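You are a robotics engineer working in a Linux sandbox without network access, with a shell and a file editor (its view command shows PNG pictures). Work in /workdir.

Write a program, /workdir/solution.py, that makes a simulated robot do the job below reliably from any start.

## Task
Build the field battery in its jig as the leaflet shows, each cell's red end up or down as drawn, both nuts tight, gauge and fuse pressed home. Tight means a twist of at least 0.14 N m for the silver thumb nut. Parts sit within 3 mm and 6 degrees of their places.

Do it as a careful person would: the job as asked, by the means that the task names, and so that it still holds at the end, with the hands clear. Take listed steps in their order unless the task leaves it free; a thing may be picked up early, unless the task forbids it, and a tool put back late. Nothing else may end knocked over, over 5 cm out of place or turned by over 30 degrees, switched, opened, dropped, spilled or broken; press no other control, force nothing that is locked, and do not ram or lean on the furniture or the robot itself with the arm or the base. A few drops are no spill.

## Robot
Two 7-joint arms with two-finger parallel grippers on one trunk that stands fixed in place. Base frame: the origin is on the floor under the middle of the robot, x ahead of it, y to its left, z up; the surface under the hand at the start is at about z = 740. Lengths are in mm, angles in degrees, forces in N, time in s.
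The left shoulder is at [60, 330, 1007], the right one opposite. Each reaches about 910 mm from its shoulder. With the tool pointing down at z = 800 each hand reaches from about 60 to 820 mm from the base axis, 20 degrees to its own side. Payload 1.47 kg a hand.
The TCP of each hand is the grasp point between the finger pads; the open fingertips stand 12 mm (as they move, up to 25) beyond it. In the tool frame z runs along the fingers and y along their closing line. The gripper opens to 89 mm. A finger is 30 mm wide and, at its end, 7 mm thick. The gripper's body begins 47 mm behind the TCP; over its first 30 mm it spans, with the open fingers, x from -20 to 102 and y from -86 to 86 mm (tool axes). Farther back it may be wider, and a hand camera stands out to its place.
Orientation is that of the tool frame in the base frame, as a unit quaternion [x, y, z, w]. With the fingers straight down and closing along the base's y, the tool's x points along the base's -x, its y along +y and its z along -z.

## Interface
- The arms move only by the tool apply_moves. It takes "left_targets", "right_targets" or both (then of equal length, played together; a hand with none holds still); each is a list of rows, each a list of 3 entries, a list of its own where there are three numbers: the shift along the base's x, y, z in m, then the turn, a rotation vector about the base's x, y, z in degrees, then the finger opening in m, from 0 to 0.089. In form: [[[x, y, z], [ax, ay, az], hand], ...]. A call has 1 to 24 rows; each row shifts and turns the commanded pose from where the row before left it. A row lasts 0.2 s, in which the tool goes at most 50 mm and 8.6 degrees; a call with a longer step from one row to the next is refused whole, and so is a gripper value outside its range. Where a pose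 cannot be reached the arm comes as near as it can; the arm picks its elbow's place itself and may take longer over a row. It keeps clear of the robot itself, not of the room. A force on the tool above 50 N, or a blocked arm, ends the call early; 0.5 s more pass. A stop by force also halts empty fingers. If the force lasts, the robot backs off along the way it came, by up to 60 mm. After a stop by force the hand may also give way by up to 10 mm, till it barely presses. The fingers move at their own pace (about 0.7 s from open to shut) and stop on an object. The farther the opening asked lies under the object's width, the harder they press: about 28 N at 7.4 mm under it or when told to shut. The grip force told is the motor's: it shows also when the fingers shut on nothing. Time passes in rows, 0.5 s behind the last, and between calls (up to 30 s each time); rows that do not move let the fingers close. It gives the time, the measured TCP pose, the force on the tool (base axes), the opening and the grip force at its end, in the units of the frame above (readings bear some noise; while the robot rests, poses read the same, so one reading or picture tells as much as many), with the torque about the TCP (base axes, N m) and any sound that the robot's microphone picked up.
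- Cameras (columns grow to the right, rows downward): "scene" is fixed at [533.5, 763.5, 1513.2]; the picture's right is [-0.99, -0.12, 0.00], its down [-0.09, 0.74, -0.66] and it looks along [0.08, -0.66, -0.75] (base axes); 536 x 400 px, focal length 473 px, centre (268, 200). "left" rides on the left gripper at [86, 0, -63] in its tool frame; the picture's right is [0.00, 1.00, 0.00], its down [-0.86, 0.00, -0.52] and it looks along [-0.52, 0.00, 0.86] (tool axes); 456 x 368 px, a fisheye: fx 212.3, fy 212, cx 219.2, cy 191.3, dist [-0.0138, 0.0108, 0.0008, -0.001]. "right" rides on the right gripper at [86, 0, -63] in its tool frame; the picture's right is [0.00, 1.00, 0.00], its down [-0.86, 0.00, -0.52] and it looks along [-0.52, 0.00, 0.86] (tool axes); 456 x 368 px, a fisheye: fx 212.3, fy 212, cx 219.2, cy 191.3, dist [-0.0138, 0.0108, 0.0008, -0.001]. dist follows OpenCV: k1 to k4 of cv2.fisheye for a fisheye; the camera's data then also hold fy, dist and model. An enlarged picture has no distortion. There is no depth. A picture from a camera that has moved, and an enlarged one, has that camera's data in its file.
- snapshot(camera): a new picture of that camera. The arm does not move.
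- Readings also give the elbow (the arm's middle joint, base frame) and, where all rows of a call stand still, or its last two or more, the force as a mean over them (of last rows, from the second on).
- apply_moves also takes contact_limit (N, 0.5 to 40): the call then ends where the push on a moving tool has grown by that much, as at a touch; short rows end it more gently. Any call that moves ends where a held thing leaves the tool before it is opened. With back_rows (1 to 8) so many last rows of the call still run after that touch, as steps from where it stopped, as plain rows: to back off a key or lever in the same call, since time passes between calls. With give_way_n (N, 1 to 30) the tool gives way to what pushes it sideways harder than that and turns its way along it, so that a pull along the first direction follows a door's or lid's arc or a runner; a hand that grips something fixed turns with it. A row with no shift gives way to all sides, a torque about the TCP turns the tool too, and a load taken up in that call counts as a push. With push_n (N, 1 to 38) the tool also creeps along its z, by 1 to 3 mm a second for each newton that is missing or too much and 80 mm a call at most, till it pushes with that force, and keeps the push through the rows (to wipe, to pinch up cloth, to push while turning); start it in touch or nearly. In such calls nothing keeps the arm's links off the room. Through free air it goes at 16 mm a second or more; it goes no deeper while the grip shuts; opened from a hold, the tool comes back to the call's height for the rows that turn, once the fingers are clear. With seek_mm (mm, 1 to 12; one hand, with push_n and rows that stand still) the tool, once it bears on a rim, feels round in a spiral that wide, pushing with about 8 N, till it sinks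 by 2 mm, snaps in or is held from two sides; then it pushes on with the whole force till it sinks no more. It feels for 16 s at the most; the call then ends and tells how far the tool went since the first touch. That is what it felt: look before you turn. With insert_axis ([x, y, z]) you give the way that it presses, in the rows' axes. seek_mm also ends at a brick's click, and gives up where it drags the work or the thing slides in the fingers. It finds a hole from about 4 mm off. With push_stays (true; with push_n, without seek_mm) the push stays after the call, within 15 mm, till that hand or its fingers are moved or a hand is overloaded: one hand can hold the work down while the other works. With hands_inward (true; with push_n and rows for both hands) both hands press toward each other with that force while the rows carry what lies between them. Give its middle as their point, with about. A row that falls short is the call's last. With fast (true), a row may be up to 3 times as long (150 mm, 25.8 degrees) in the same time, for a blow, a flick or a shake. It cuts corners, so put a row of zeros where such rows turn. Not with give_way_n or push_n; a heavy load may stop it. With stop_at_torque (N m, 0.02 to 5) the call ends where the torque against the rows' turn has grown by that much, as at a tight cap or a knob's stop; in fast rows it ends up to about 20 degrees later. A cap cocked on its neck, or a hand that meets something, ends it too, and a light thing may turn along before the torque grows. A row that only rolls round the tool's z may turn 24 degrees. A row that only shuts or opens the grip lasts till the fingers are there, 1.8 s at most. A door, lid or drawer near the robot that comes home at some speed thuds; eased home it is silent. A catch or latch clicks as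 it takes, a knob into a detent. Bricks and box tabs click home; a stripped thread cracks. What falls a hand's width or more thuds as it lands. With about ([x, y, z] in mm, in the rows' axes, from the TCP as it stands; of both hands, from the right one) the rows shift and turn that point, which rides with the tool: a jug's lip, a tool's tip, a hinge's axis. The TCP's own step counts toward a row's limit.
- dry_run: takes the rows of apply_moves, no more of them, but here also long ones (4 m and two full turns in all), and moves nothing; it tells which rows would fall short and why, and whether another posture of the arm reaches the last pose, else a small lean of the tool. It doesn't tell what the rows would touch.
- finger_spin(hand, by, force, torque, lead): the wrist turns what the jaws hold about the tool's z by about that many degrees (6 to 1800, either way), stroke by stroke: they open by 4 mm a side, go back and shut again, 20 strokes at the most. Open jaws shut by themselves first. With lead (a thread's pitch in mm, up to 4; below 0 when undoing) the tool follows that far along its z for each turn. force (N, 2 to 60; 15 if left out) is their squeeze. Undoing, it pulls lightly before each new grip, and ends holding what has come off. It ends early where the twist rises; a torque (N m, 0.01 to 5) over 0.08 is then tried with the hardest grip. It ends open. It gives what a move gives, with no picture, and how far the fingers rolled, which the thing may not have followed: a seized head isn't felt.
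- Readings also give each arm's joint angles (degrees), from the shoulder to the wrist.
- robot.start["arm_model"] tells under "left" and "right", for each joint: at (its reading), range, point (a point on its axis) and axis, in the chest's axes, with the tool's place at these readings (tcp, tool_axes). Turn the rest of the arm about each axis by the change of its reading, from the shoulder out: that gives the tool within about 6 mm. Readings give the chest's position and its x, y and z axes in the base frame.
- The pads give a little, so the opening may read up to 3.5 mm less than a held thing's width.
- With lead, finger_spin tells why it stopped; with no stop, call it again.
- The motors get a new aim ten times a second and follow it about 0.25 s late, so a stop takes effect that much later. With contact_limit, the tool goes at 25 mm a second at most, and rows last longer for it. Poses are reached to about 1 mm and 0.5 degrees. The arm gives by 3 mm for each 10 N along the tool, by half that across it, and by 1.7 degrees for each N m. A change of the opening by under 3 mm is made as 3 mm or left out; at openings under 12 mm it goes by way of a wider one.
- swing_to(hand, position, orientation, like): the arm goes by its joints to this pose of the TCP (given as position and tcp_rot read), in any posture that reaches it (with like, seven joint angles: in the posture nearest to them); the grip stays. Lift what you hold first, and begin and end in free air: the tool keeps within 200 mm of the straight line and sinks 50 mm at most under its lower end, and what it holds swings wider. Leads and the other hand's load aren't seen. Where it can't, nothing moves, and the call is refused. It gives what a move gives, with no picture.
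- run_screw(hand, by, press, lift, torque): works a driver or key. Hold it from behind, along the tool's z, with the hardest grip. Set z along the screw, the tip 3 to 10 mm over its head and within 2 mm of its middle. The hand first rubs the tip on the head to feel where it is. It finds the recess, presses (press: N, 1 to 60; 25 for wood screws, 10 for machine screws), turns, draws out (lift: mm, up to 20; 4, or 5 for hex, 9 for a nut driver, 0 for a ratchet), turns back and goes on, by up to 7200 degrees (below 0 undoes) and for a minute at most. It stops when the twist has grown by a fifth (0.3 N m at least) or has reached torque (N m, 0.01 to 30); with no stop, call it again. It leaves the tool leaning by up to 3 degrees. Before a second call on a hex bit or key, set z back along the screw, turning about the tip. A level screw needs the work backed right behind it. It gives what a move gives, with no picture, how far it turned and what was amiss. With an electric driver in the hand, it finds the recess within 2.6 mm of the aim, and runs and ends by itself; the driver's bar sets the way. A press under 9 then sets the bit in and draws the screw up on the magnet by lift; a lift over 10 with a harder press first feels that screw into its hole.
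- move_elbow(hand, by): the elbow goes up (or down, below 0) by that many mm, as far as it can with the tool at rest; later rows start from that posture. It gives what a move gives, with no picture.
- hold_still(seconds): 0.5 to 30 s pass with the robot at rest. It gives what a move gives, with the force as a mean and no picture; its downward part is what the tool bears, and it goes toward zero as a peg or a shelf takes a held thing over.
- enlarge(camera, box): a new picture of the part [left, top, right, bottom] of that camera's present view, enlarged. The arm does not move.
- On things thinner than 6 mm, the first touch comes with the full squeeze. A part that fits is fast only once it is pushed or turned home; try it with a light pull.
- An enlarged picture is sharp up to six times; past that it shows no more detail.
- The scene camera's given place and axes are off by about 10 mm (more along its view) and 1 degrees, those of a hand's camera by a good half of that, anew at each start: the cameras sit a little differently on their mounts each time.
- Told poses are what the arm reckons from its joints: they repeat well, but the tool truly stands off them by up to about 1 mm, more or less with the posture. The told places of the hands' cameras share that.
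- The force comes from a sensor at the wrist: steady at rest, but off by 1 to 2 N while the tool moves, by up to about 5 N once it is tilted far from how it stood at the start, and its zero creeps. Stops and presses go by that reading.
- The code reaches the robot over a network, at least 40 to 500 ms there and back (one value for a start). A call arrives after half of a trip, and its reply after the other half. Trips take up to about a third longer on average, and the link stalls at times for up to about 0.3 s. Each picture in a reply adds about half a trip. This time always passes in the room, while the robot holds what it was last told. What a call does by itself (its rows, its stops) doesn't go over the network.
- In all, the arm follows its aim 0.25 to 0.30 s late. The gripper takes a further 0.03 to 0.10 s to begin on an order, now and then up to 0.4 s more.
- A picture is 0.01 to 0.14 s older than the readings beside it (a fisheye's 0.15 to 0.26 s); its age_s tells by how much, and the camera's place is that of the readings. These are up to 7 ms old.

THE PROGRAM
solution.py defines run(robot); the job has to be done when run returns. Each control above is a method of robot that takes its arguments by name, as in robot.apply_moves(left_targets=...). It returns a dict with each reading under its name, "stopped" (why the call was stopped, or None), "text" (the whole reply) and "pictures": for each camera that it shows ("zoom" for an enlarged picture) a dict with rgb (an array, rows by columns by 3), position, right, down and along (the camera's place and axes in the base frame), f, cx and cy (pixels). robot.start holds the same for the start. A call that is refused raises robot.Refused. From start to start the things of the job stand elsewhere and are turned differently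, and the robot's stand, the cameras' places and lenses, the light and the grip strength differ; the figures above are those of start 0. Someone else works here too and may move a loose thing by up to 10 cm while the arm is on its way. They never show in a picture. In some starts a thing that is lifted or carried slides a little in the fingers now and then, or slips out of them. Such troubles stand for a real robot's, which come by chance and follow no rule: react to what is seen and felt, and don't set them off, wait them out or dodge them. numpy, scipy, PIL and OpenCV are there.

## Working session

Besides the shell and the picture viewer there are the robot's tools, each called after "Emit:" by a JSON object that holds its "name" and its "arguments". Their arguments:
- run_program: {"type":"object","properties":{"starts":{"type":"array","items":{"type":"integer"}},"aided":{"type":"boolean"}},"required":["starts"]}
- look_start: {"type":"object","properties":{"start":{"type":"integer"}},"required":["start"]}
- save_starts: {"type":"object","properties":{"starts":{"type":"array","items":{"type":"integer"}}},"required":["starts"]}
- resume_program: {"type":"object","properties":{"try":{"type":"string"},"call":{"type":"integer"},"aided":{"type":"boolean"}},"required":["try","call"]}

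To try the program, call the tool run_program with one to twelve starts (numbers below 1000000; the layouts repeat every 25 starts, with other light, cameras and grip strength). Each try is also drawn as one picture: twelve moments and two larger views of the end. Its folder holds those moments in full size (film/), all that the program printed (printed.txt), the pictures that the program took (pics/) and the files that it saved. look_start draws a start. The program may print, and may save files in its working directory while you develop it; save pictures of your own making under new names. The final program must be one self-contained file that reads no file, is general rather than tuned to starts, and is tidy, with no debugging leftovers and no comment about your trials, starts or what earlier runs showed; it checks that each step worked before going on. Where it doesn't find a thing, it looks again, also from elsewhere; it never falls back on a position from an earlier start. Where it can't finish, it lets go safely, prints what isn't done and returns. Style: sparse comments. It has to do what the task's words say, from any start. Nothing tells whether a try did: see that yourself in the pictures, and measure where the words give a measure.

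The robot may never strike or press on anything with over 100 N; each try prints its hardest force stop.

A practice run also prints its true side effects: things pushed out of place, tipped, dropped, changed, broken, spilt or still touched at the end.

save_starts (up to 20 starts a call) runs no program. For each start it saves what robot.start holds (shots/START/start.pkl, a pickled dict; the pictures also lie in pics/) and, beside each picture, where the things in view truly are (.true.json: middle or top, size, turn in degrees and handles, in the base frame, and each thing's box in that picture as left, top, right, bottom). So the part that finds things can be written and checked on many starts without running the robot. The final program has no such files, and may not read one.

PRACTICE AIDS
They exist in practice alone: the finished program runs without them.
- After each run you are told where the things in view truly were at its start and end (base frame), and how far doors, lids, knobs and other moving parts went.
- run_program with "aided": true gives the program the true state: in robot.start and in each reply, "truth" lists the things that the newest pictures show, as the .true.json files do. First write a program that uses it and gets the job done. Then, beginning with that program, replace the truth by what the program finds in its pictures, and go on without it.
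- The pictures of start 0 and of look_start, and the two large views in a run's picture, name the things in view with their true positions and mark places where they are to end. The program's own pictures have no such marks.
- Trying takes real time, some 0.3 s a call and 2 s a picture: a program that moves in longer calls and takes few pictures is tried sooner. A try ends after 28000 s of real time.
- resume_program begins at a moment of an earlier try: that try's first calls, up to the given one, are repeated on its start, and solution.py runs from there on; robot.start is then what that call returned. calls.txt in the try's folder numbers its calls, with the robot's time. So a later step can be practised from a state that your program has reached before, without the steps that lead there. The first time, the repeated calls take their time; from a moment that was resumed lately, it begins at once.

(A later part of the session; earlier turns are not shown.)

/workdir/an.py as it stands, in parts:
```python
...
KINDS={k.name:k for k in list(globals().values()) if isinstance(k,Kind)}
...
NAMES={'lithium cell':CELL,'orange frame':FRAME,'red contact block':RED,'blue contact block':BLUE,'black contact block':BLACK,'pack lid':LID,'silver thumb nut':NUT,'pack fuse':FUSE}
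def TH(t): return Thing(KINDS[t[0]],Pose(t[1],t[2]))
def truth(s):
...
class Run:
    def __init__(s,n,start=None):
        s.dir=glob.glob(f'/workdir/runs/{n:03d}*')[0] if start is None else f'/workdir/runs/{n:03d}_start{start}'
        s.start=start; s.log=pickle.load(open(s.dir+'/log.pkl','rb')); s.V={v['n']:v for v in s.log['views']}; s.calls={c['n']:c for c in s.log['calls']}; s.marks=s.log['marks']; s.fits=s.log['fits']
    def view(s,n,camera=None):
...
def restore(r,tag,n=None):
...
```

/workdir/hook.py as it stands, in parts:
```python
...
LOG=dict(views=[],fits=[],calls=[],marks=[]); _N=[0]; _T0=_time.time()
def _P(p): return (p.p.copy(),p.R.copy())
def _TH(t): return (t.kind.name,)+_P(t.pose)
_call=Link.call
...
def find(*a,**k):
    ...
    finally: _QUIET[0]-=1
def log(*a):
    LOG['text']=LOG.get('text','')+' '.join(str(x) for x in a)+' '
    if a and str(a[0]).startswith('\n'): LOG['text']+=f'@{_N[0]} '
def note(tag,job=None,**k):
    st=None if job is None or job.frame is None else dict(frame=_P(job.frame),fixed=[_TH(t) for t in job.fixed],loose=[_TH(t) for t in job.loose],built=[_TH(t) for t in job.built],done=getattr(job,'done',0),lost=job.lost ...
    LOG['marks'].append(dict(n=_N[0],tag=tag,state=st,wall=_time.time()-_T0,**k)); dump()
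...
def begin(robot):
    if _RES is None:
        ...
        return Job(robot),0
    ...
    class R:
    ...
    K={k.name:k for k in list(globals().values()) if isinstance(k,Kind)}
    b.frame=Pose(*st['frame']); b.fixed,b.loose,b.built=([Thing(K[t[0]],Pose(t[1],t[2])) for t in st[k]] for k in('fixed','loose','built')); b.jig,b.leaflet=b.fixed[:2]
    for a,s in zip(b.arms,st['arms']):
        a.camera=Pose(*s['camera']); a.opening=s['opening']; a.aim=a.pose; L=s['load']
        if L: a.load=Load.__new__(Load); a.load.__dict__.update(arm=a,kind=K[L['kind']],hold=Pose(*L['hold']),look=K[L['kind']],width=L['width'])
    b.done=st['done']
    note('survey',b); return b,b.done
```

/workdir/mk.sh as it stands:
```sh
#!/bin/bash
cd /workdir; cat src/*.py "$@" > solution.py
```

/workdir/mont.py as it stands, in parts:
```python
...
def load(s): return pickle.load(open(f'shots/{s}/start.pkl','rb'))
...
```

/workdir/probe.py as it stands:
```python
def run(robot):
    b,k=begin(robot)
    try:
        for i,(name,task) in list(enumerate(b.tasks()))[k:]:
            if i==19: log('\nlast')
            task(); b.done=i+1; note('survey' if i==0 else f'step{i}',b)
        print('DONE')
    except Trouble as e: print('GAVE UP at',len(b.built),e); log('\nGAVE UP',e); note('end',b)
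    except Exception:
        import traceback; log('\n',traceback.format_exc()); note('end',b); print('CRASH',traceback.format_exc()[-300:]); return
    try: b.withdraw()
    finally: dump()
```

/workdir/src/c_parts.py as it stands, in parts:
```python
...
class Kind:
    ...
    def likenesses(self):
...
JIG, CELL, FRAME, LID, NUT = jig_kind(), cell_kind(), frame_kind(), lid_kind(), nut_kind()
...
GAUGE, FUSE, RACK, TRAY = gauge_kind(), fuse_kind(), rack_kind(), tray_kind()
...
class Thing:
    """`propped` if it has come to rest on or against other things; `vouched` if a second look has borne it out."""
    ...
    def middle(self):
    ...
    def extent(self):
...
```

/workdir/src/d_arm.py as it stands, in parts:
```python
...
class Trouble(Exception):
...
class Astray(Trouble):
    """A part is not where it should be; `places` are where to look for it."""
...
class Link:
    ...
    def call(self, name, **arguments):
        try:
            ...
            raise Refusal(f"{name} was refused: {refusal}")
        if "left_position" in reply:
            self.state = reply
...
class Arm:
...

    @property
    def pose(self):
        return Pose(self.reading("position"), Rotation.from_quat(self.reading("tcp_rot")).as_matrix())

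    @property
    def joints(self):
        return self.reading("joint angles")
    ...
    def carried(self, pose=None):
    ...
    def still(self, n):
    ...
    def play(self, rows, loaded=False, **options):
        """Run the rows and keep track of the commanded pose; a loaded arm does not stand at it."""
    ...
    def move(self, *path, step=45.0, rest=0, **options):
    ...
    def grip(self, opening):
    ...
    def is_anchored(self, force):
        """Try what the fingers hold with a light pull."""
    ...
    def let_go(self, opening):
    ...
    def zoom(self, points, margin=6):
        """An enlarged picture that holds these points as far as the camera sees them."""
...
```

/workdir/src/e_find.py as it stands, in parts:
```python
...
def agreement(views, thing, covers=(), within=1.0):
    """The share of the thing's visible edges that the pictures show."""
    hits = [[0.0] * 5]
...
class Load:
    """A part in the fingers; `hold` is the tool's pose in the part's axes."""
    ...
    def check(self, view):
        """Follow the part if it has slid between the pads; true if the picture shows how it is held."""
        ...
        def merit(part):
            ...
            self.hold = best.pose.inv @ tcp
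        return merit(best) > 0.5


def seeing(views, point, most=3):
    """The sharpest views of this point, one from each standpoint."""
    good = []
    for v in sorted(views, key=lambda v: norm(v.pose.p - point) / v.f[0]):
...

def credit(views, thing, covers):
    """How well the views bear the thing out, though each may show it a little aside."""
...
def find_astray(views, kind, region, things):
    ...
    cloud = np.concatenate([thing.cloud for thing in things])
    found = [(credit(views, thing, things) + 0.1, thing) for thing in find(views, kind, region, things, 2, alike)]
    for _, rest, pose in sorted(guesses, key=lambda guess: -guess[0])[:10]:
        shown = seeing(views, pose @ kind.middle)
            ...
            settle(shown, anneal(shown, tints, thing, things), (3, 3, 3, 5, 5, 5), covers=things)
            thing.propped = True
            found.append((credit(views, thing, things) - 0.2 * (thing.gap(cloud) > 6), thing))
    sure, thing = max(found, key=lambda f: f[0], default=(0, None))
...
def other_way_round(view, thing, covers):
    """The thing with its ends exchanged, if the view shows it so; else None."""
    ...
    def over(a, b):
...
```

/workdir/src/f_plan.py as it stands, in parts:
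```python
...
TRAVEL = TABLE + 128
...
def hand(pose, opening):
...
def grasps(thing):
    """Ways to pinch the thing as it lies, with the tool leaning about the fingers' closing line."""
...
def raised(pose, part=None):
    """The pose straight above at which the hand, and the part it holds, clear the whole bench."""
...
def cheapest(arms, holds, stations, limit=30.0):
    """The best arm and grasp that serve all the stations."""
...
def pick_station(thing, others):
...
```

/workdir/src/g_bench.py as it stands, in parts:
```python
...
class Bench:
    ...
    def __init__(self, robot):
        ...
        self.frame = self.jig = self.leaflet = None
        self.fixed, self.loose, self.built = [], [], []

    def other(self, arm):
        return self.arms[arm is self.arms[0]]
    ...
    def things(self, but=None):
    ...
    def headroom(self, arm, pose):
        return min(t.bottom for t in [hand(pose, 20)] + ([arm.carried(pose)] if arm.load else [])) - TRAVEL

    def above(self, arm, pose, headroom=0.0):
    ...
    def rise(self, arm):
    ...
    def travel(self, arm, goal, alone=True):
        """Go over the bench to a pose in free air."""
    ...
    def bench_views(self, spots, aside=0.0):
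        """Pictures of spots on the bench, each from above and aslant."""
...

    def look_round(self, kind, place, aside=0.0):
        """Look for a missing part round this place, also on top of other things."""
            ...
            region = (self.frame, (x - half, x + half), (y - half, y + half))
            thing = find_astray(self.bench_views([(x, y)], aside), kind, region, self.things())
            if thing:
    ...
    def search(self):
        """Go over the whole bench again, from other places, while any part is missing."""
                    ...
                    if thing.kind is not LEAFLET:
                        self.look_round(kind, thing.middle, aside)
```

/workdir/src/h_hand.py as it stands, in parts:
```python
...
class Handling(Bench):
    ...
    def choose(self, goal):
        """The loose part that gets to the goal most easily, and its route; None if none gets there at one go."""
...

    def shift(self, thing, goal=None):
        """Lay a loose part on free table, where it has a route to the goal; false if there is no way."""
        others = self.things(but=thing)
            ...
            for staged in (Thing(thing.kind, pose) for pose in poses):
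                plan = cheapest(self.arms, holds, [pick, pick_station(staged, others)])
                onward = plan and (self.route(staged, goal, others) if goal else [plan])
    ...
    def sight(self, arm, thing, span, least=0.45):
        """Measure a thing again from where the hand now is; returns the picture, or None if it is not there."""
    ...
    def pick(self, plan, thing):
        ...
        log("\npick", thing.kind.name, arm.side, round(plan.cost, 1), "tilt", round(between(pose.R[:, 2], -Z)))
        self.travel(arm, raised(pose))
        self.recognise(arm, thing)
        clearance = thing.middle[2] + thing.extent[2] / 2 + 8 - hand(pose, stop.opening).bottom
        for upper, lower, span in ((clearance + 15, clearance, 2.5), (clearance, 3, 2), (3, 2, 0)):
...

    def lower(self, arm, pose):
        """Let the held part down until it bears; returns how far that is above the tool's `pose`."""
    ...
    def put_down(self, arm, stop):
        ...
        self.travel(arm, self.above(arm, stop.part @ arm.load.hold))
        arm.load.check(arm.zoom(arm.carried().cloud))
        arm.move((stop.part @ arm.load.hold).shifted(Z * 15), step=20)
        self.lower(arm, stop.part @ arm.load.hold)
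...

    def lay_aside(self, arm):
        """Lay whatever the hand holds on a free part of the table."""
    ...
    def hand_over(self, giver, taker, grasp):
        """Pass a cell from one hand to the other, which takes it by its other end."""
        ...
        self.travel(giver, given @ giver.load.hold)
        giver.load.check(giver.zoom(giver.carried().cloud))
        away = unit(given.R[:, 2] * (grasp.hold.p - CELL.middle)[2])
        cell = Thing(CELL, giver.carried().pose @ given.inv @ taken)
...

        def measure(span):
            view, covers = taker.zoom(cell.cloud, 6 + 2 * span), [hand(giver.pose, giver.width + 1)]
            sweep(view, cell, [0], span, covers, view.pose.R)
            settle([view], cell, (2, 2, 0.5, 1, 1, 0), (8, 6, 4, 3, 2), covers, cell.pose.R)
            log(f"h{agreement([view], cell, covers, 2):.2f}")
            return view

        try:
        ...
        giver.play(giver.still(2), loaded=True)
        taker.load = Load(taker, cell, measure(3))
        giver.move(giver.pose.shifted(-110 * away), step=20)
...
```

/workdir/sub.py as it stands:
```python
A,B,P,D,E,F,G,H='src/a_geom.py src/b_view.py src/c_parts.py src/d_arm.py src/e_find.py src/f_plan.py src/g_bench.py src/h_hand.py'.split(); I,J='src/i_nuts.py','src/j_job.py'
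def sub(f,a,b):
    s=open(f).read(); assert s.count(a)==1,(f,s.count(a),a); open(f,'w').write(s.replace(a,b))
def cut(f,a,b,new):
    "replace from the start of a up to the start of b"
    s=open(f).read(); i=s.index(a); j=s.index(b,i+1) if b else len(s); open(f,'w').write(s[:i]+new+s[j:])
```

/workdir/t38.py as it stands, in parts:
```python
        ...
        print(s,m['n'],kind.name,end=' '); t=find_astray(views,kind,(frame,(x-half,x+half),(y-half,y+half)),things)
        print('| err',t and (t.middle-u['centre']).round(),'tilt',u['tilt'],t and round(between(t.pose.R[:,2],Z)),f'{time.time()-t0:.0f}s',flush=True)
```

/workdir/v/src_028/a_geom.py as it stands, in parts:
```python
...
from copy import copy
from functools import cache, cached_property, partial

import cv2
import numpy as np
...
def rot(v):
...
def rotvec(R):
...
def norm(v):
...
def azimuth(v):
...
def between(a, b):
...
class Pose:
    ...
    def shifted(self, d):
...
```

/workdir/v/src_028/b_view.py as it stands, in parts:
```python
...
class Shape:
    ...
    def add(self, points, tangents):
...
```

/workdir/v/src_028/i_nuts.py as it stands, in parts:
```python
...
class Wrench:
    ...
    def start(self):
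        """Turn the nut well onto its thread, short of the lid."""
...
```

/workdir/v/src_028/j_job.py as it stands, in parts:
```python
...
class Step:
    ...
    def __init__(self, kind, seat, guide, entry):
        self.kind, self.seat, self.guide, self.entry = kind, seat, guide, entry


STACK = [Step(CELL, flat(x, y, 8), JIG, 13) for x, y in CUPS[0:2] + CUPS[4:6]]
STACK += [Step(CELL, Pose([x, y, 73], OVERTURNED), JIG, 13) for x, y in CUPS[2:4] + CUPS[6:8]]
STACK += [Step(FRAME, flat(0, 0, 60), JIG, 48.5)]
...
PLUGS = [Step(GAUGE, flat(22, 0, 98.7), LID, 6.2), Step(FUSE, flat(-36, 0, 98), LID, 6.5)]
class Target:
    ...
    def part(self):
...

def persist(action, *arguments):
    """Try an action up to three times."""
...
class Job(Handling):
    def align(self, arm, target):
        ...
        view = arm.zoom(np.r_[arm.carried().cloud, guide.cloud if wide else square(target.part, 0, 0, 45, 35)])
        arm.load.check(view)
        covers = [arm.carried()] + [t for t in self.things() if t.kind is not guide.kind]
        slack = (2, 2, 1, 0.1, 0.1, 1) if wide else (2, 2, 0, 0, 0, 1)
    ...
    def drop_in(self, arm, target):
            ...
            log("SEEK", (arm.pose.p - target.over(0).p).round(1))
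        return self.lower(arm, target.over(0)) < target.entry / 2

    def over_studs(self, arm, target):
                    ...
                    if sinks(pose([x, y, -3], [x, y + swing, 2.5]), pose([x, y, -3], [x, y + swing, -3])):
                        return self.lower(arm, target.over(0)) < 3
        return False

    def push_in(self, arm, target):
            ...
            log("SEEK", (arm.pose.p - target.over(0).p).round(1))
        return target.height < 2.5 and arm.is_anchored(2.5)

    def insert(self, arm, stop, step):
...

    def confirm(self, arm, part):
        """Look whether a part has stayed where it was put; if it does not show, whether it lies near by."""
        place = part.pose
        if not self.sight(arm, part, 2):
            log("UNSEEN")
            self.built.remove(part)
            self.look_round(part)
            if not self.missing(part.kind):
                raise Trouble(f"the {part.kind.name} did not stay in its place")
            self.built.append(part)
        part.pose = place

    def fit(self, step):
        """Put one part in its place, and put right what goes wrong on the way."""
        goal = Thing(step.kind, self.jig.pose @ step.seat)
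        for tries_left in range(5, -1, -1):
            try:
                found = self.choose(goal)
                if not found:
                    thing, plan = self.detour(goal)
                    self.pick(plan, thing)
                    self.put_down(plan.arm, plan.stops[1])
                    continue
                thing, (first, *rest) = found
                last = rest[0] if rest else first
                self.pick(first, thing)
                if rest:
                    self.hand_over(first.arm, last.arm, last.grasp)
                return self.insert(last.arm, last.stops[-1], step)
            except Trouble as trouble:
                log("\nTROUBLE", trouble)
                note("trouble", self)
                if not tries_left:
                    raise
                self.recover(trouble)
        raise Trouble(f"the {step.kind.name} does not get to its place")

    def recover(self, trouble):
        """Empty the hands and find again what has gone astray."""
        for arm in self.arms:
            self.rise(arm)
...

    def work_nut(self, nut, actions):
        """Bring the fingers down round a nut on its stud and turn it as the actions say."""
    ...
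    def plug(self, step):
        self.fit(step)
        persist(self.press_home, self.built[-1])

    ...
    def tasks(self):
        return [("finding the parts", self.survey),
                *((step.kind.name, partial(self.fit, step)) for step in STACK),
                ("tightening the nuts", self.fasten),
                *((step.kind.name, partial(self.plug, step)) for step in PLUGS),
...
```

```bash
cd /workdir && python - <<'E'
from sub import *
sub(E,'''    found = [(credit(views, thing, things) + 0.1, thing) for thing in find(views, kind, region, things, 2, alike)]
''','''    standing = find(views, kind, region, things, 2, [t for t in things if t.kind in (kind, JIG)])
    found = [(credit(views, thing, things) + 0.1, thing) for thing in standing]
''')
sub(E,'''            thing.propped = True
            found.append(''','''            thing = Thing(kind, unrolled(thing), True)
            found.append(''')
sub(E,'''def credit(views''','''def unrolled(thing):
    """The pose without the turn that does not show on a round part."""
    kind, axis = thing.kind, thing.pose.R[:, 2]
    if kind.turns <= 2:
        return thing.pose
    axis = -axis if kind is NUT and axis[2] < 0 else axis
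    R = rot([0, 0, azimuth(axis)]) @ rot([0, between(axis, Z), 0])
    return Pose(thing.middle - R @ kind.middle, R)


def credit(views''')
sub(P,'''    @property
    def bottom(self):''','''    @property
    def top(self):
        return self.middle[2] + self.extent[2] / 2

    @property
    def bottom(self):''')
sub(G,'''        return min(t.bottom for t in [hand(pose, 20)] + ([arm.carried(pose)] if arm.load else [])) - TRAVEL
''','''        lowest = min(t.bottom for t in [hand(pose, 20)] + ([arm.carried(pose)] if arm.load else []))
        return lowest - max([TRAVEL] + [t.top + 15 for t in self.loose if t.propped])
''')
sub(H,"self.travel(arm, raised(pose))","self.travel(arm, self.above(arm, raised(pose)))")
sub(H,"clearance = thing.middle[2] + thing.extent[2] / 2 + 8 -","clearance = thing.top + 8 -")
sub(H,'''    def shift(self, thing, goal=None):
        """Lay a loose part on free table, where it has a route to the goal; false if there is no way."""''','''    def shift(self, thing, goal=None, later=()):
        """Lay a loose part on free table, with a route to the goal and clear of what comes later; false if there is no way."""''')
sub(H,"[pick, pick_station(staged, others)])","[pick, pick_station(staged, [*others, *later])])")
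cut(H,'    def lower(','    def lay_aside(','''    def lower(self, arm, pose, beyond=5):
        """Let the held part down until it bears; returns how far that is above the tool's `pose`."""
        if arm.pose.p[2] - pose.p[2] > 4:
            arm.move(arm.aim.shifted(Z * (pose.p[2] + 3 - arm.pose.p[2])), step=2.5, contact_limit=5)
        if arm.pose.p[2] - pose.p[2] < 4.5:
            arm.move(arm.aim.shifted(Z * (pose.p[2] - beyond - arm.pose.p[2])), step=1, contact_limit=3)
        log("end", round(arm.pose.p[2] - pose.p[2], 1))
        return arm.pose.p[2] - pose.p[2]

    def put_down(self, arm, stop):
        log("put down")
        self.travel(arm, self.above(arm, stop.part @ arm.load.hold))
        arm.load.check(arm.zoom(arm.carried().cloud))
        arm.move((stop.part @ arm.load.hold).shifted(Z * 35), step=20)
        self.lower(arm, stop.part @ arm.load.hold, 20)
        self.loose.append(Thing(arm.load.kind, stop.part))
        arm.let_go(stop.opening)
        self.rise(arm)

''')
sub(H,'''        giver.load.check(giver.zoom(giver.carried().cloud))
        away''','''        giver.load.confirm(giver.zoom(giver.carried().cloud))
        away''')
sub(H,'''            log(f"h{agreement([view], cell, covers, 2):.2f}")
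            return view
''','''            log(f"h{agreement([view], cell, covers, 2):.2f}")
            return view, agreement([view], cell, covers, 2)
''')
sub(H,'''                measure(span)
''','''                if measure(span)[1] < 0.65:
                    raise Trouble("the cell does not show to the other hand")
''')
sub(H,"Load(taker, cell, measure(3))","Load(taker, cell, measure(3)[0])")
sub(E,'''        return merit(best) > 0.5
''','''        return merit(best) > 0.5

    def confirm(self, view):
        if not self.check(view):
            raise Trouble(f"the {self.kind.name} has shifted in the fingers")
''')

sub(J,"        arm.load.check(view)\n","        arm.load.confirm(view)\n")
sub(J,"            arm.load.check(arm.zoom(arm.carried().cloud))\n","            arm.load.confirm(arm.zoom(arm.carried().cloud))\n")
sub(J,"return self.lower(arm, target.over(0)) < target.entry / 2","return -4 < self.lower(arm, target.over(0)) < min(4, target.entry / 2)")
sub(J,"return self.lower(arm, target.over(0)) < 3\n","return abs(self.lower(arm, target.over(0))) < 3\n")
sub(J,"return target.height < 2.5 and arm.is_anchored(2.5)","return target.height < target.entry - 2.5 and arm.is_anchored(2.5)")
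sub(J,'''        self.kind, self.seat, self.guide, self.entry = kind, seat, guide, entry
''','''        self.kind, self.seat, self.guide, self.entry = kind, seat, guide, entry

    def goal(self, jig):
        return Thing(self.kind, jig.pose @ self.seat)
''')
sub(J,'''def persist(action''','''def is_seated(thing, goal):
    off = thing.middle - goal.middle
    turned = min(norm(rotvec((goal.pose @ turn).R @ thing.pose.R.T)) for turn in goal.kind.likenesses())
    return thing.kind is goal.kind and norm(off[:2]) < 4 and abs(off[2]) < 5 and turned < 13


def persist(action''')
cut(J,'    def confirm(self, arm, part)','    def work_nut(','''    def confirm(self, arm, part):
        """Look whether a part has stayed where it was put, and the right way round."""
        place, view = part.pose, self.sight(arm, part, 2)
        if not view or part.kind in (CELL, GAUGE) and other_way_round(view, part, self.things(but=part)):
            self.built.remove(part)
            raise Astray(part, "does not show in its place")
        part.pose = place

    def advance(self, step):
        """Take a part one move toward its place; true once it is there."""
        goal = step.goal(self.jig)
        for thing in self.loose:
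            if is_seated(thing, goal):
                log("SEATED")
                self.loose.remove(thing)
                self.built.append(goal)
                return True
        if any(self.shift(thing) for thing in self.loose if thing.propped):
            return False
        found = self.choose(goal)
        if not found:
            if any(self.shift(thing, goal) for thing in self.loose if thing.kind is step.kind):
                return False
            self.loose = [thing for thing in self.loose if thing.kind is not step.kind]
            raise Trouble(f"there is no way to bring a {step.kind.name} to its place")
        thing, route = found
        first, last = route[0], route[-1]
        self.pick(first, thing)
        if last is not first:
            self.hand_over(first.arm, last.arm, last.grasp)
        self.insert(last.arm, last.stops[-1], step)
        return True

    def clear_way(self):
        """Move a part that the pack would put out of reach; true if there is none."""
        pack = [step.goal(self.jig) for step in STACK]
        blocked = (thing for thing in self.loose if thing.kind is not CELL
                   and not cheapest(self.arms, grasps(thing), [pick_station(thing, self.things(but=thing) + pack)]))
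        return not any(self.shift(thing, later=pack) for thing in blocked)

    def recover(self, trouble):
        """Empty the hands and find again what has gone astray."""
        for action in (self.rise, self.empty):
            for arm in self.arms:
                action(arm)
        if isinstance(trouble, Astray):
            for place in trouble.places:
                self.look_round(trouble.kind, place, next(self.asides))
        self.search()

    def persevere(self, action, *arguments):
        """Repeat an action until it reports success, and put right what goes wrong in between."""
        trouble = None
        for _ in range(12):
            try:
                if trouble:
                    self.recover(trouble)
                trouble = None
                if action(*arguments):
                    return
            except Trouble as new:
                log("\\nTROUBLE", new)
                note("trouble", self)
                trouble = new
        raise trouble or Trouble("it takes too many moves")

''')
sub(J,"        self.fit(step)\n","        self.persevere(self.advance, step)\n")
sub(J,"partial(self.fit, step)","partial(self.persevere, self.advance, step)")
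sub(J,'''        return [("finding the parts", self.survey),
''','''        return [("finding the parts", self.survey),
                ("making room", partial(self.persevere, self.clear_way)),
''')
sub(G,'''        self.fixed, self.loose, self.built = [], [], []
''','''        self.fixed, self.loose, self.built = [], [], []
        self.asides = cycle((0, 50, -50))
''')
sub(J,"self.look_round(trouble.kind, place, next(self.asides))","self.look_round(trouble.kind, place)")
sub(G,"def look_round(self, kind, place, aside=0.0):","def look_round(self, kind, place):")
sub(G,"self.bench_views([(x, y)], aside)","self.bench_views([(x, y)], next(self.asides))")
sub(G,"self.look_round(kind, thing.middle, aside)","self.look_round(kind, thing.middle)")
sub(A,"from functools import cache, cached_property, partial\n","from functools import cache, cached_property, partial\nfrom itertools import cycle\n")
sub('hook.py',"lost=job.lost and _TH(job.lost),","")
sub('hook.py',"def _TH(t): return (t.kind.name,)+_P(t.pose)","def _TH(t): return (t.kind.name,)+_P(t.pose)+(t.propped,t.vouched)")
sub('hook.py',"[Thing(K[t[0]],Pose(t[1],t[2])) for t in st[k]]","[Thing(K[t[0]],Pose(t[1],t[2]),*t[3:4]) for t in st[k]]")
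sub('hook.py',"width=L['width'])\n","width=L['width'],down=np.array([0,0,1.]),last_held=a.pose.p)\n")
sub('hook.py',"def log(*a):","""_fa=find_astray
def find_astray(views,kind,region,things):
    _QUIET[0]+=1
    try: t=_fa(views,kind,region,things)
    finally: _QUIET[0]-=1
    LOG.setdefault('astray',[]).append(dict(views=[v.n for v in views],kind=kind.name,region=(_P(region[0]),)+tuple(region[1:]),things=[_TH(x) for x in things],found=t and _TH(t))); return t
def log(*a):""")
sub('an.py',"def TH(t): return Thing(KINDS[t[0]],Pose(t[1],t[2]))","def TH(t): return Thing(KINDS[t[0]],Pose(t[1],t[2]),*t[3:4])")
sub('probe.py',"i==19","i==20")
E
cat > t33.py <<'E'
"offline: plan the whole job from each recorded survey"
from an import *
import an, dev
dev.log=lambda *a:None
best={}
for d in sorted(glob.glob('runs/0[1-9]*')):
    try:
        L=pickle.load(open(d+'/log.pkl','rb'))
        m=[m for m in L['marks'] if m['tag']=='survey']
        if m and len(m[0]['state']['loose'])==17: best[int(d.split('start')[-1])%25]=d
    except Exception as e: pass
sel=[int(a) for a in sys.argv[1:]] or sorted(best)
def mock(b,o):
    def pick(plan,thing): b.loose.remove(thing); b.k=thing.kind; o.append(f"{thing.kind.name[:2]}{plan.arm.side[0].upper()}{plan.cost:.0f}")
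    def put(arm,stop): b.loose.append(Thing(b.k,stop.part)); o.append('>shift')
    def ins(arm,stop,step): b.built.append(Thing(b.k,stop.part))
    b.pick,b.put_down,b.insert,b.hand_over=pick,put,ins,lambda *a:o.append('H')
for k in sel:
    d=best[k]; r=Run(int(d[5:8]),int(d.split('start')[-1])); b=restore(r,'survey'); t0=time.time(); o=[]; mock(b,o)
    try:
      while not b.clear_way(): pass
      o.append(f'|{time.time()-t0:.0f}s|')
      for st in STACK+PLUGS:
        while not b.advance(st): pass
    except Trouble as e: o.append(' FAIL '+str(e))
    print(k,*o,f'{time.time()-t0:.0f}s',flush=True)
E
(python t33.py 1 10 21 > v/o1.txt 2>&1 &) ; python t33.py 9 13 15; sleep 3; cat v/o1.txt
```

```text
9 gaR2 >shift |3s| ceL3 ceL2 ceL2 ceL2 ceR3 ceL4 ceL2 H ceL2 H frR3 reL7 blR6 blR5 liR6 nuL3 nuL4 gaL3 fuR5 27s
13 |2s| ceR3 ceL2 ceL2 ceL2 ceR3 ceL4 ceL2 H ceL5 H frR4 reR7 blR6 blR5 liR6 nuL3 nuL4 gaR6 fuL7 26s
15 |1s| ceR3 ceL2 ceR2 ceL2 ceR4 ceL4 ceL1 H ceL4 H frR3 reL6 blR6 blR5 liR6 nuL3 nuL4 gaR6 fuR9 26s
1 |1s| ceL1 ceL2 ceL1 ceL2 ceL1 ceL3 ceR2 H ceL2 H frL3 reL5 blL5 blL5 liL5 nuL2 nuL2 gaL2 fuL5 >shift fuL5 29s
10 |2s| ceR3 ceL2 ceR2 ceR2 ceL4 ceL4 ceL1 H ceL6 frR3 reL6 blR6 blR6 liR6 nuL3 nuL4 gaR4 fuR6 >shift fuL5 32s
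```

```bash
cd /workdir && cat > drops.py <<'E'

_insert=Job.insert; _DONE=set()
def _dinsert(self,arm,stop,step):
    i=(STACK+PLUGS).index(step); key=int(abs(self.frame.p[0]*7+self.frame.p[1]*13)); 
    if 'set' not in LOG: LOG['set']=_which(self)
    if i in LOG['set'] and i not in _DONE:
        _DONE.add(i); rng=np.random.default_rng(key+i); off=self.frame.R@[rng.uniform(-45,45),rng.uniform(-45,15),0]
        self.travel(arm,self.above(arm,(stop.part@arm.load.hold).shifted(off)))
        log('\nFORCED DROP',i); g=arm.opening; arm.grip(arm.width+14); arm.grip(g); arm.play(arm.still(3))
    return _insert(self,arm,stop,step)
Job.insert=_dinsert
def _which(b):
    k=int(round(b.link.robot.start['pictures']['scene']['position'][0]*10))
    return SETS[_PICK.get(k,k%len(SETS))]
E
python - <<'E'
import json
for s in (12,19,22,24): print(s,json.load(open(f'/workdir/shots/{s}/pics/000_scene.json'))['position'])
E
```

```text
12 [114.6, 580.8, 1881.9]
19 [371.0, 909.0, 1686.0]
22 [266.1, 592.9, 1733.3]
24 [375.7, 711.0, 1665.0]
```

Emit:
{"name": "save_starts", "arguments": {"starts": [37,44,47,49]}}

```text
shots/37: start.pkl, pics/000_scene.true.json, pics/000_right.true.json, pics/000_left.true.json
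shots/44: start.pkl, pics/000_scene.true.json, pics/000_right.true.json, pics/000_left.true.json
shots/47: start.pkl, pics/000_scene.true.json, pics/000_right.true.json, pics/000_left.true.json
shots/49: start.pkl, pics/000_scene.true.json, pics/000_right.true.json, pics/000_left.true.json
```

```bash
cd /workdir && python - <<'E'
import pickle
K=[int(round(pickle.load(open(f'/workdir/shots/{s}/start.pkl','rb'))['pictures']['scene']['position'][0]*10)) for s in (37,44,47,49)]
open('drops.py','a').write(f"SETS=[(0,2,4,6,8,15),(1,3,5,7,9,11),(10,12,13,15),(8,11,12,14,16)]; _PICK={dict(zip(K,range(4)))}\n"); print(K)
E
./mk.sh hook.py drops.py probe.py && python -c "import ast;ast.parse(open('solution.py').read())" && cp -r src v/src_029
```

```text
[1520, 5092, 4989, 4951]
```

Emit:
{"name": "run_program", "arguments": {"starts": [37,44,47,49], "aided": true}}

```text
start 37: the program ran to its end; ended at 2775 s after 1202 calls; force stops 0; side effects: none; picture: runs/030_start37/film.png
truly, at the start (base frame, mm): lithium cell middle [620.0, 217.0, 772.0], turned 83.0 degrees; lithium cell middle [776.0, 190.0, 772.0], turned -142.0 degrees; lithium cell middle [580.0, 133.0, 778.0], turned -102.0 degrees; lithium cell middle [488.0, 208.0, 772.0], turned 172.0 degrees; lithium cell middle [547.0, 288.0, 772.0], turned -177.0 degrees; lithium cell middle [527.0, 221.0, 772.0], turned 135.0 degrees; lithium cell middle [563.0, -244.0, 772.0], turned 91.0 degrees; lithium cell middle [609.0, 78.0, 778.0], turned -102.0 degrees; orange frame middle [537.0, -97.0, 749.0], turned -103.0 degrees; red contact block middle [410.0, -252.0, 747.0], turned -51.0 degrees; blue contact block middle [494.0, -251.0, 747.0], turned -115.0 degrees; black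 contact block middle [399.0, -317.0, 747.0], turned -67.0 degrees; pack lid middle [430.0, -93.0, 749.0], turned -113.0 degrees; silver thumb nut middle [820.0, 169.0, 746.0], turned 177.0 degrees; silver thumb nut middle [694.0, 54.0, 746.0], turned -168.0 degrees; pack fuse middle [535.0, -346.0, 743.0], turned 33.0 degrees
truly, at the end (base frame, mm): lithium cell middle [647.0, -100.0, 780.0], turned -55.0 degrees; lithium cell middle [669.0, -142.0, 780.0], turned -172.0 degrees; lithium cell middle [677.0, -106.0, 780.0], turned -72.0 degrees; lithium cell middle [684.0, -71.0, 780.0], turned -142.0 degrees; lithium cell middle [639.0, -135.0, 780.0], turned 169.0 degrees; lithium cell middle [654.0, -64.0, 780.0], turned 133.0 degrees; lithium cell middle [631.0, -170.0, 780.0], turned -87.0 degrees; lithium cell middle [661.0, -177.0, 780.0], turned 25.0 degrees; orange frame middle [658.0, -121.0, 804.0], turned -102.0 degrees; red contact block middle [671.0, -67.0, 820.0], turned -102.0 degrees; blue contact block middle [661.0, -118.0, 820.0], turned -104.0 degrees; black contact block middle [649.0, -171.0, 820.0], turned 77.0 degrees; pack lid middle [658.0, -121.0, 836.0], turned -103.0 degrees; silver thumb nut middle [676.0, -37.0, 843.0], turned 135.0 degrees; silver thumb nut middle [639.0, -205.0, 843.0], turned -163.0 degrees; pack fuse middle [666.0, -85.0, 848.0], turned 76.0 degrees
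DONE

start 44: the program ran to its end; ended at 3417 s after 1512 calls; force stops 0; side effects: none; picture: runs/030_start44/film.png
truly, at the start (base frame, mm): lithium cell middle [767.0, 64.0, 772.0], turned 94.0 degrees; lithium cell middle [662.0, 28.0, 772.0], turned 86.0 degrees; lithium cell middle [566.0, 84.0, 778.0], turned -103.0 degrees; lithium cell middle [646.0, 206.0, 772.0], turned -53.0 degrees; lithium cell middle [566.0, -12.0, 772.0], turned -145.0 degrees; lithium cell middle [629.0, -25.0, 772.0], turned 24.0 degrees; lithium cell middle [545.0, 146.0, 772.0], turned 68.0 degrees; lithium cell middle [594.0, 29.0, 778.0], turned -103.0 degrees; orange frame middle [537.0, -204.0, 749.0], turned -93.0 degrees; red contact block middle [384.0, -309.0, 747.0], turned 121.0 degrees; blue contact block middle [448.0, -389.0, 747.0], turned -129.0 degrees; black contact block middle [723.0, -502.0, 747.0], turned -102.0 degrees; pack lid middle [447.0, -136.0, 749.0], turned -98.0 degrees; silver thumb nut middle [814.0, 26.0, 746.0], turned 73.0 degrees; silver thumb nut middle [715.0, 106.0, 746.0], turned -100.0 degrees; pack fuse middle [608.0, -316.0, 743.0], turned -123.0 degrees
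truly, at the end (base frame, mm): lithium cell middle [630.0, -220.0, 780.0], turned -100.0 degrees; lithium cell middle [654.0, -115.0, 780.0], turned 41.0 degrees; lithium cell middle [646.0, -150.0, 780.0], turned 160.0 degrees; lithium cell middle [661.0, -227.0, 780.0], turned -87.0 degrees; lithium cell middle [684.0, -121.0, 780.0], turned -100.0 degrees; lithium cell middle [638.0, -185.0, 780.0], turned -68.0 degrees; lithium cell middle [669.0, -192.0, 780.0], turned 38.0 degrees; lithium cell middle [677.0, -157.0, 780.0], turned -70.0 degrees; orange frame middle [658.0, -171.0, 809.0], turned -102.0 degrees; red contact block middle [669.0, -118.0, 820.0], turned 77.0 degrees; blue contact block middle [658.0, -171.0, 820.0], turned -103.0 degrees; black contact block middle [646.0, -224.0, 820.0], turned 77.0 degrees; pack lid middle [658.0, -172.0, 836.0], turned -103.0 degrees; silver thumb nut middle [638.0, -255.0, 843.0], turned 42.0 degrees; silver thumb nut middle [676.0, -87.0, 843.0], turned 175.0 degrees; pack fuse middle [164.0, -148.0, 49.0], turned 45.0 degrees
GAVE UP at 16 the fuse cannot be reached

start 47: the program ran to its end; ended at 2417 s after 1075 calls; force stops 0; side effects: none; picture: runs/030_start47/film.png
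truly, at the start (base frame, mm): lithium cell middle [818.0, 23.0, 772.0], turned 11.0 degrees; lithium cell middle [598.0, 207.0, 772.0], turned 4.0 degrees; lithium cell middle [609.0, 96.0, 778.0], turned -85.0 degrees; lithium cell middle [569.0, -2.0, 772.0], turned -116.0 degrees; lithium cell middle [619.0, 161.0, 772.0], turned 13.0 degrees; lithium cell middle [731.0, 142.0, 772.0], turned -35.0 degrees; lithium cell middle [486.0, 195.0, 772.0], turned 168.0 degrees; lithium cell middle [653.0, 52.0, 778.0], turned -85.0 degrees; orange frame middle [538.0, -133.0, 749.0], turned -103.0 degrees; red contact block middle [403.0, -314.0, 747.0], turned 104.0 degrees; blue contact block middle [498.0, -418.0, 747.0], turned 146.0 degrees; black contact block middle [347.0, -317.0, 747.0], turned 0.0 degrees; pack lid middle [433.0, -173.0, 749.0], turned -105.0 degrees; silver thumb nut middle [764.0, 31.0, 746.0], turned -50.0 degrees; silver thumb nut middle [662.0, 217.0, 746.0], turned 68.0 degrees; pack fuse middle [531.0, -342.0, 743.0], turned 163.0 degrees
truly, at the end (base frame, mm): lithium cell middle [631.0, -220.0, 780.0], turned 159.0 degrees; lithium cell middle [639.0, -184.0, 780.0], turned -56.0 degrees; lithium cell middle [677.0, -156.0, 780.0], turned -40.0 degrees; lithium cell middle [685.0, -121.0, 780.0], turned -70.0 degrees; lithium cell middle [669.0, -192.0, 780.0], turned -3.0 degrees; lithium cell middle [661.0, -227.0, 780.0], turned 24.0 degrees; lithium cell middle [654.0, -114.0, 780.0], turned 109.0 degrees; lithium cell middle [646.0, -149.0, 780.0], turned -130.0 degrees; orange frame middle [658.0, -170.0, 809.0], turned -102.0 degrees; red contact block middle [669.0, -118.0, 820.0], turned 78.0 degrees; blue contact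 block middle [658.0, -170.0, 820.0], turned -103.0 degrees; black contact block middle [646.0, -223.0, 820.0], turned 77.0 degrees; pack lid middle [658.0, -170.0, 836.0], turned -103.0 degrees; silver thumb nut middle [677.0, -87.0, 843.0], turned -138.0 degrees; silver thumb nut middle [639.0, -254.0, 843.0], turned 62.0 degrees; pack fuse middle [666.0, -135.0, 848.0], turned 77.0 degrees
DONE

start 49: the program ran to its end; ended at 1176 s after 615 calls; force stops 0; side effects: none; picture: runs/030_start49/film.png
truly, at the start (base frame, mm): lithium cell middle [554.0, 286.0, 772.0], turned 144.0 degrees; lithium cell middle [702.0, 332.0, 772.0], turned -11.0 degrees; lithium cell middle [616.0, 234.0, 778.0], turned -103.0 degrees; lithium cell middle [742.0, 158.0, 772.0], turned 1.0 degrees; lithium cell middle [634.0, 320.0, 772.0], turned 43.0 degrees; lithium cell middle [700.0, 207.0, 772.0], turned 162.0 degrees; lithium cell middle [699.0, 151.0, 772.0], turned 171.0 degrees; lithium cell middle [644.0, 179.0, 778.0], turned -103.0 degrees; orange frame middle [585.0, 7.0, 749.0], turned -103.0 degrees; red contact block middle [501.0, -240.0, 747.0], turned 1.0 degrees; blue contact block middle [558.0, -148.0, 747.0], turned 164.0 degrees; black contact block middle [426.0, -171.0, 747.0], turned -146.0 degrees; pack lid middle [495.0, 21.0, 749.0], turned -103.0 degrees; silver thumb nut middle [778.0, 182.0, 746.0], turned 2.0 degrees; silver thumb nut middle [861.0, 246.0, 746.0], turned 73.0 degrees; pack fuse middle [583.0, -291.0, 743.0], turned 60.0 degrees
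truly, at the end (base frame, mm): lithium cell middle [733.0, 28.0, 780.0], turned 142.0 degrees; lithium cell middle [687.0, -36.0, 780.0], turned -23.0 degrees; lithium cell middle [695.0, 0.0, 780.0], turned -103.0 degrees; lithium cell middle [703.0, 35.0, 780.0], turned 1.0 degrees; lithium cell middle [710.0, -77.0, 780.0], turned 97.0 degrees; lithium cell middle [717.0, -42.0, 780.0], turned 148.0 degrees; lithium cell middle [679.0, -71.0, 780.0], turned -137.0 degrees; lithium cell middle [725.0, -7.0, 780.0], turned -70.0 degrees; orange frame middle [790.0, 11.0, 753.0], turned -97.0 degrees; red contact block middle [501.0, -240.0, 747.0], turned 1.0 degrees; blue contact block middle [558.0, -148.0, 747.0], turned 164.0 degrees; black contact block middle [426.0, -171.0, 747.0], turned -146.0 degrees; pack lid middle [495.0, 21.0, 749.0], turned -103.0 degrees; silver thumb nut middle [778.0, 182.0, 746.0], turned 2.0 degrees; silver thumb nut middle [861.0, 246.0, 746.0], turned 73.0 degrees; pack fuse middle [583.0, -291.0, 743.0], turned 60.0 degrees
GAVE UP at 8 there is no way to bring a frame to its place
```

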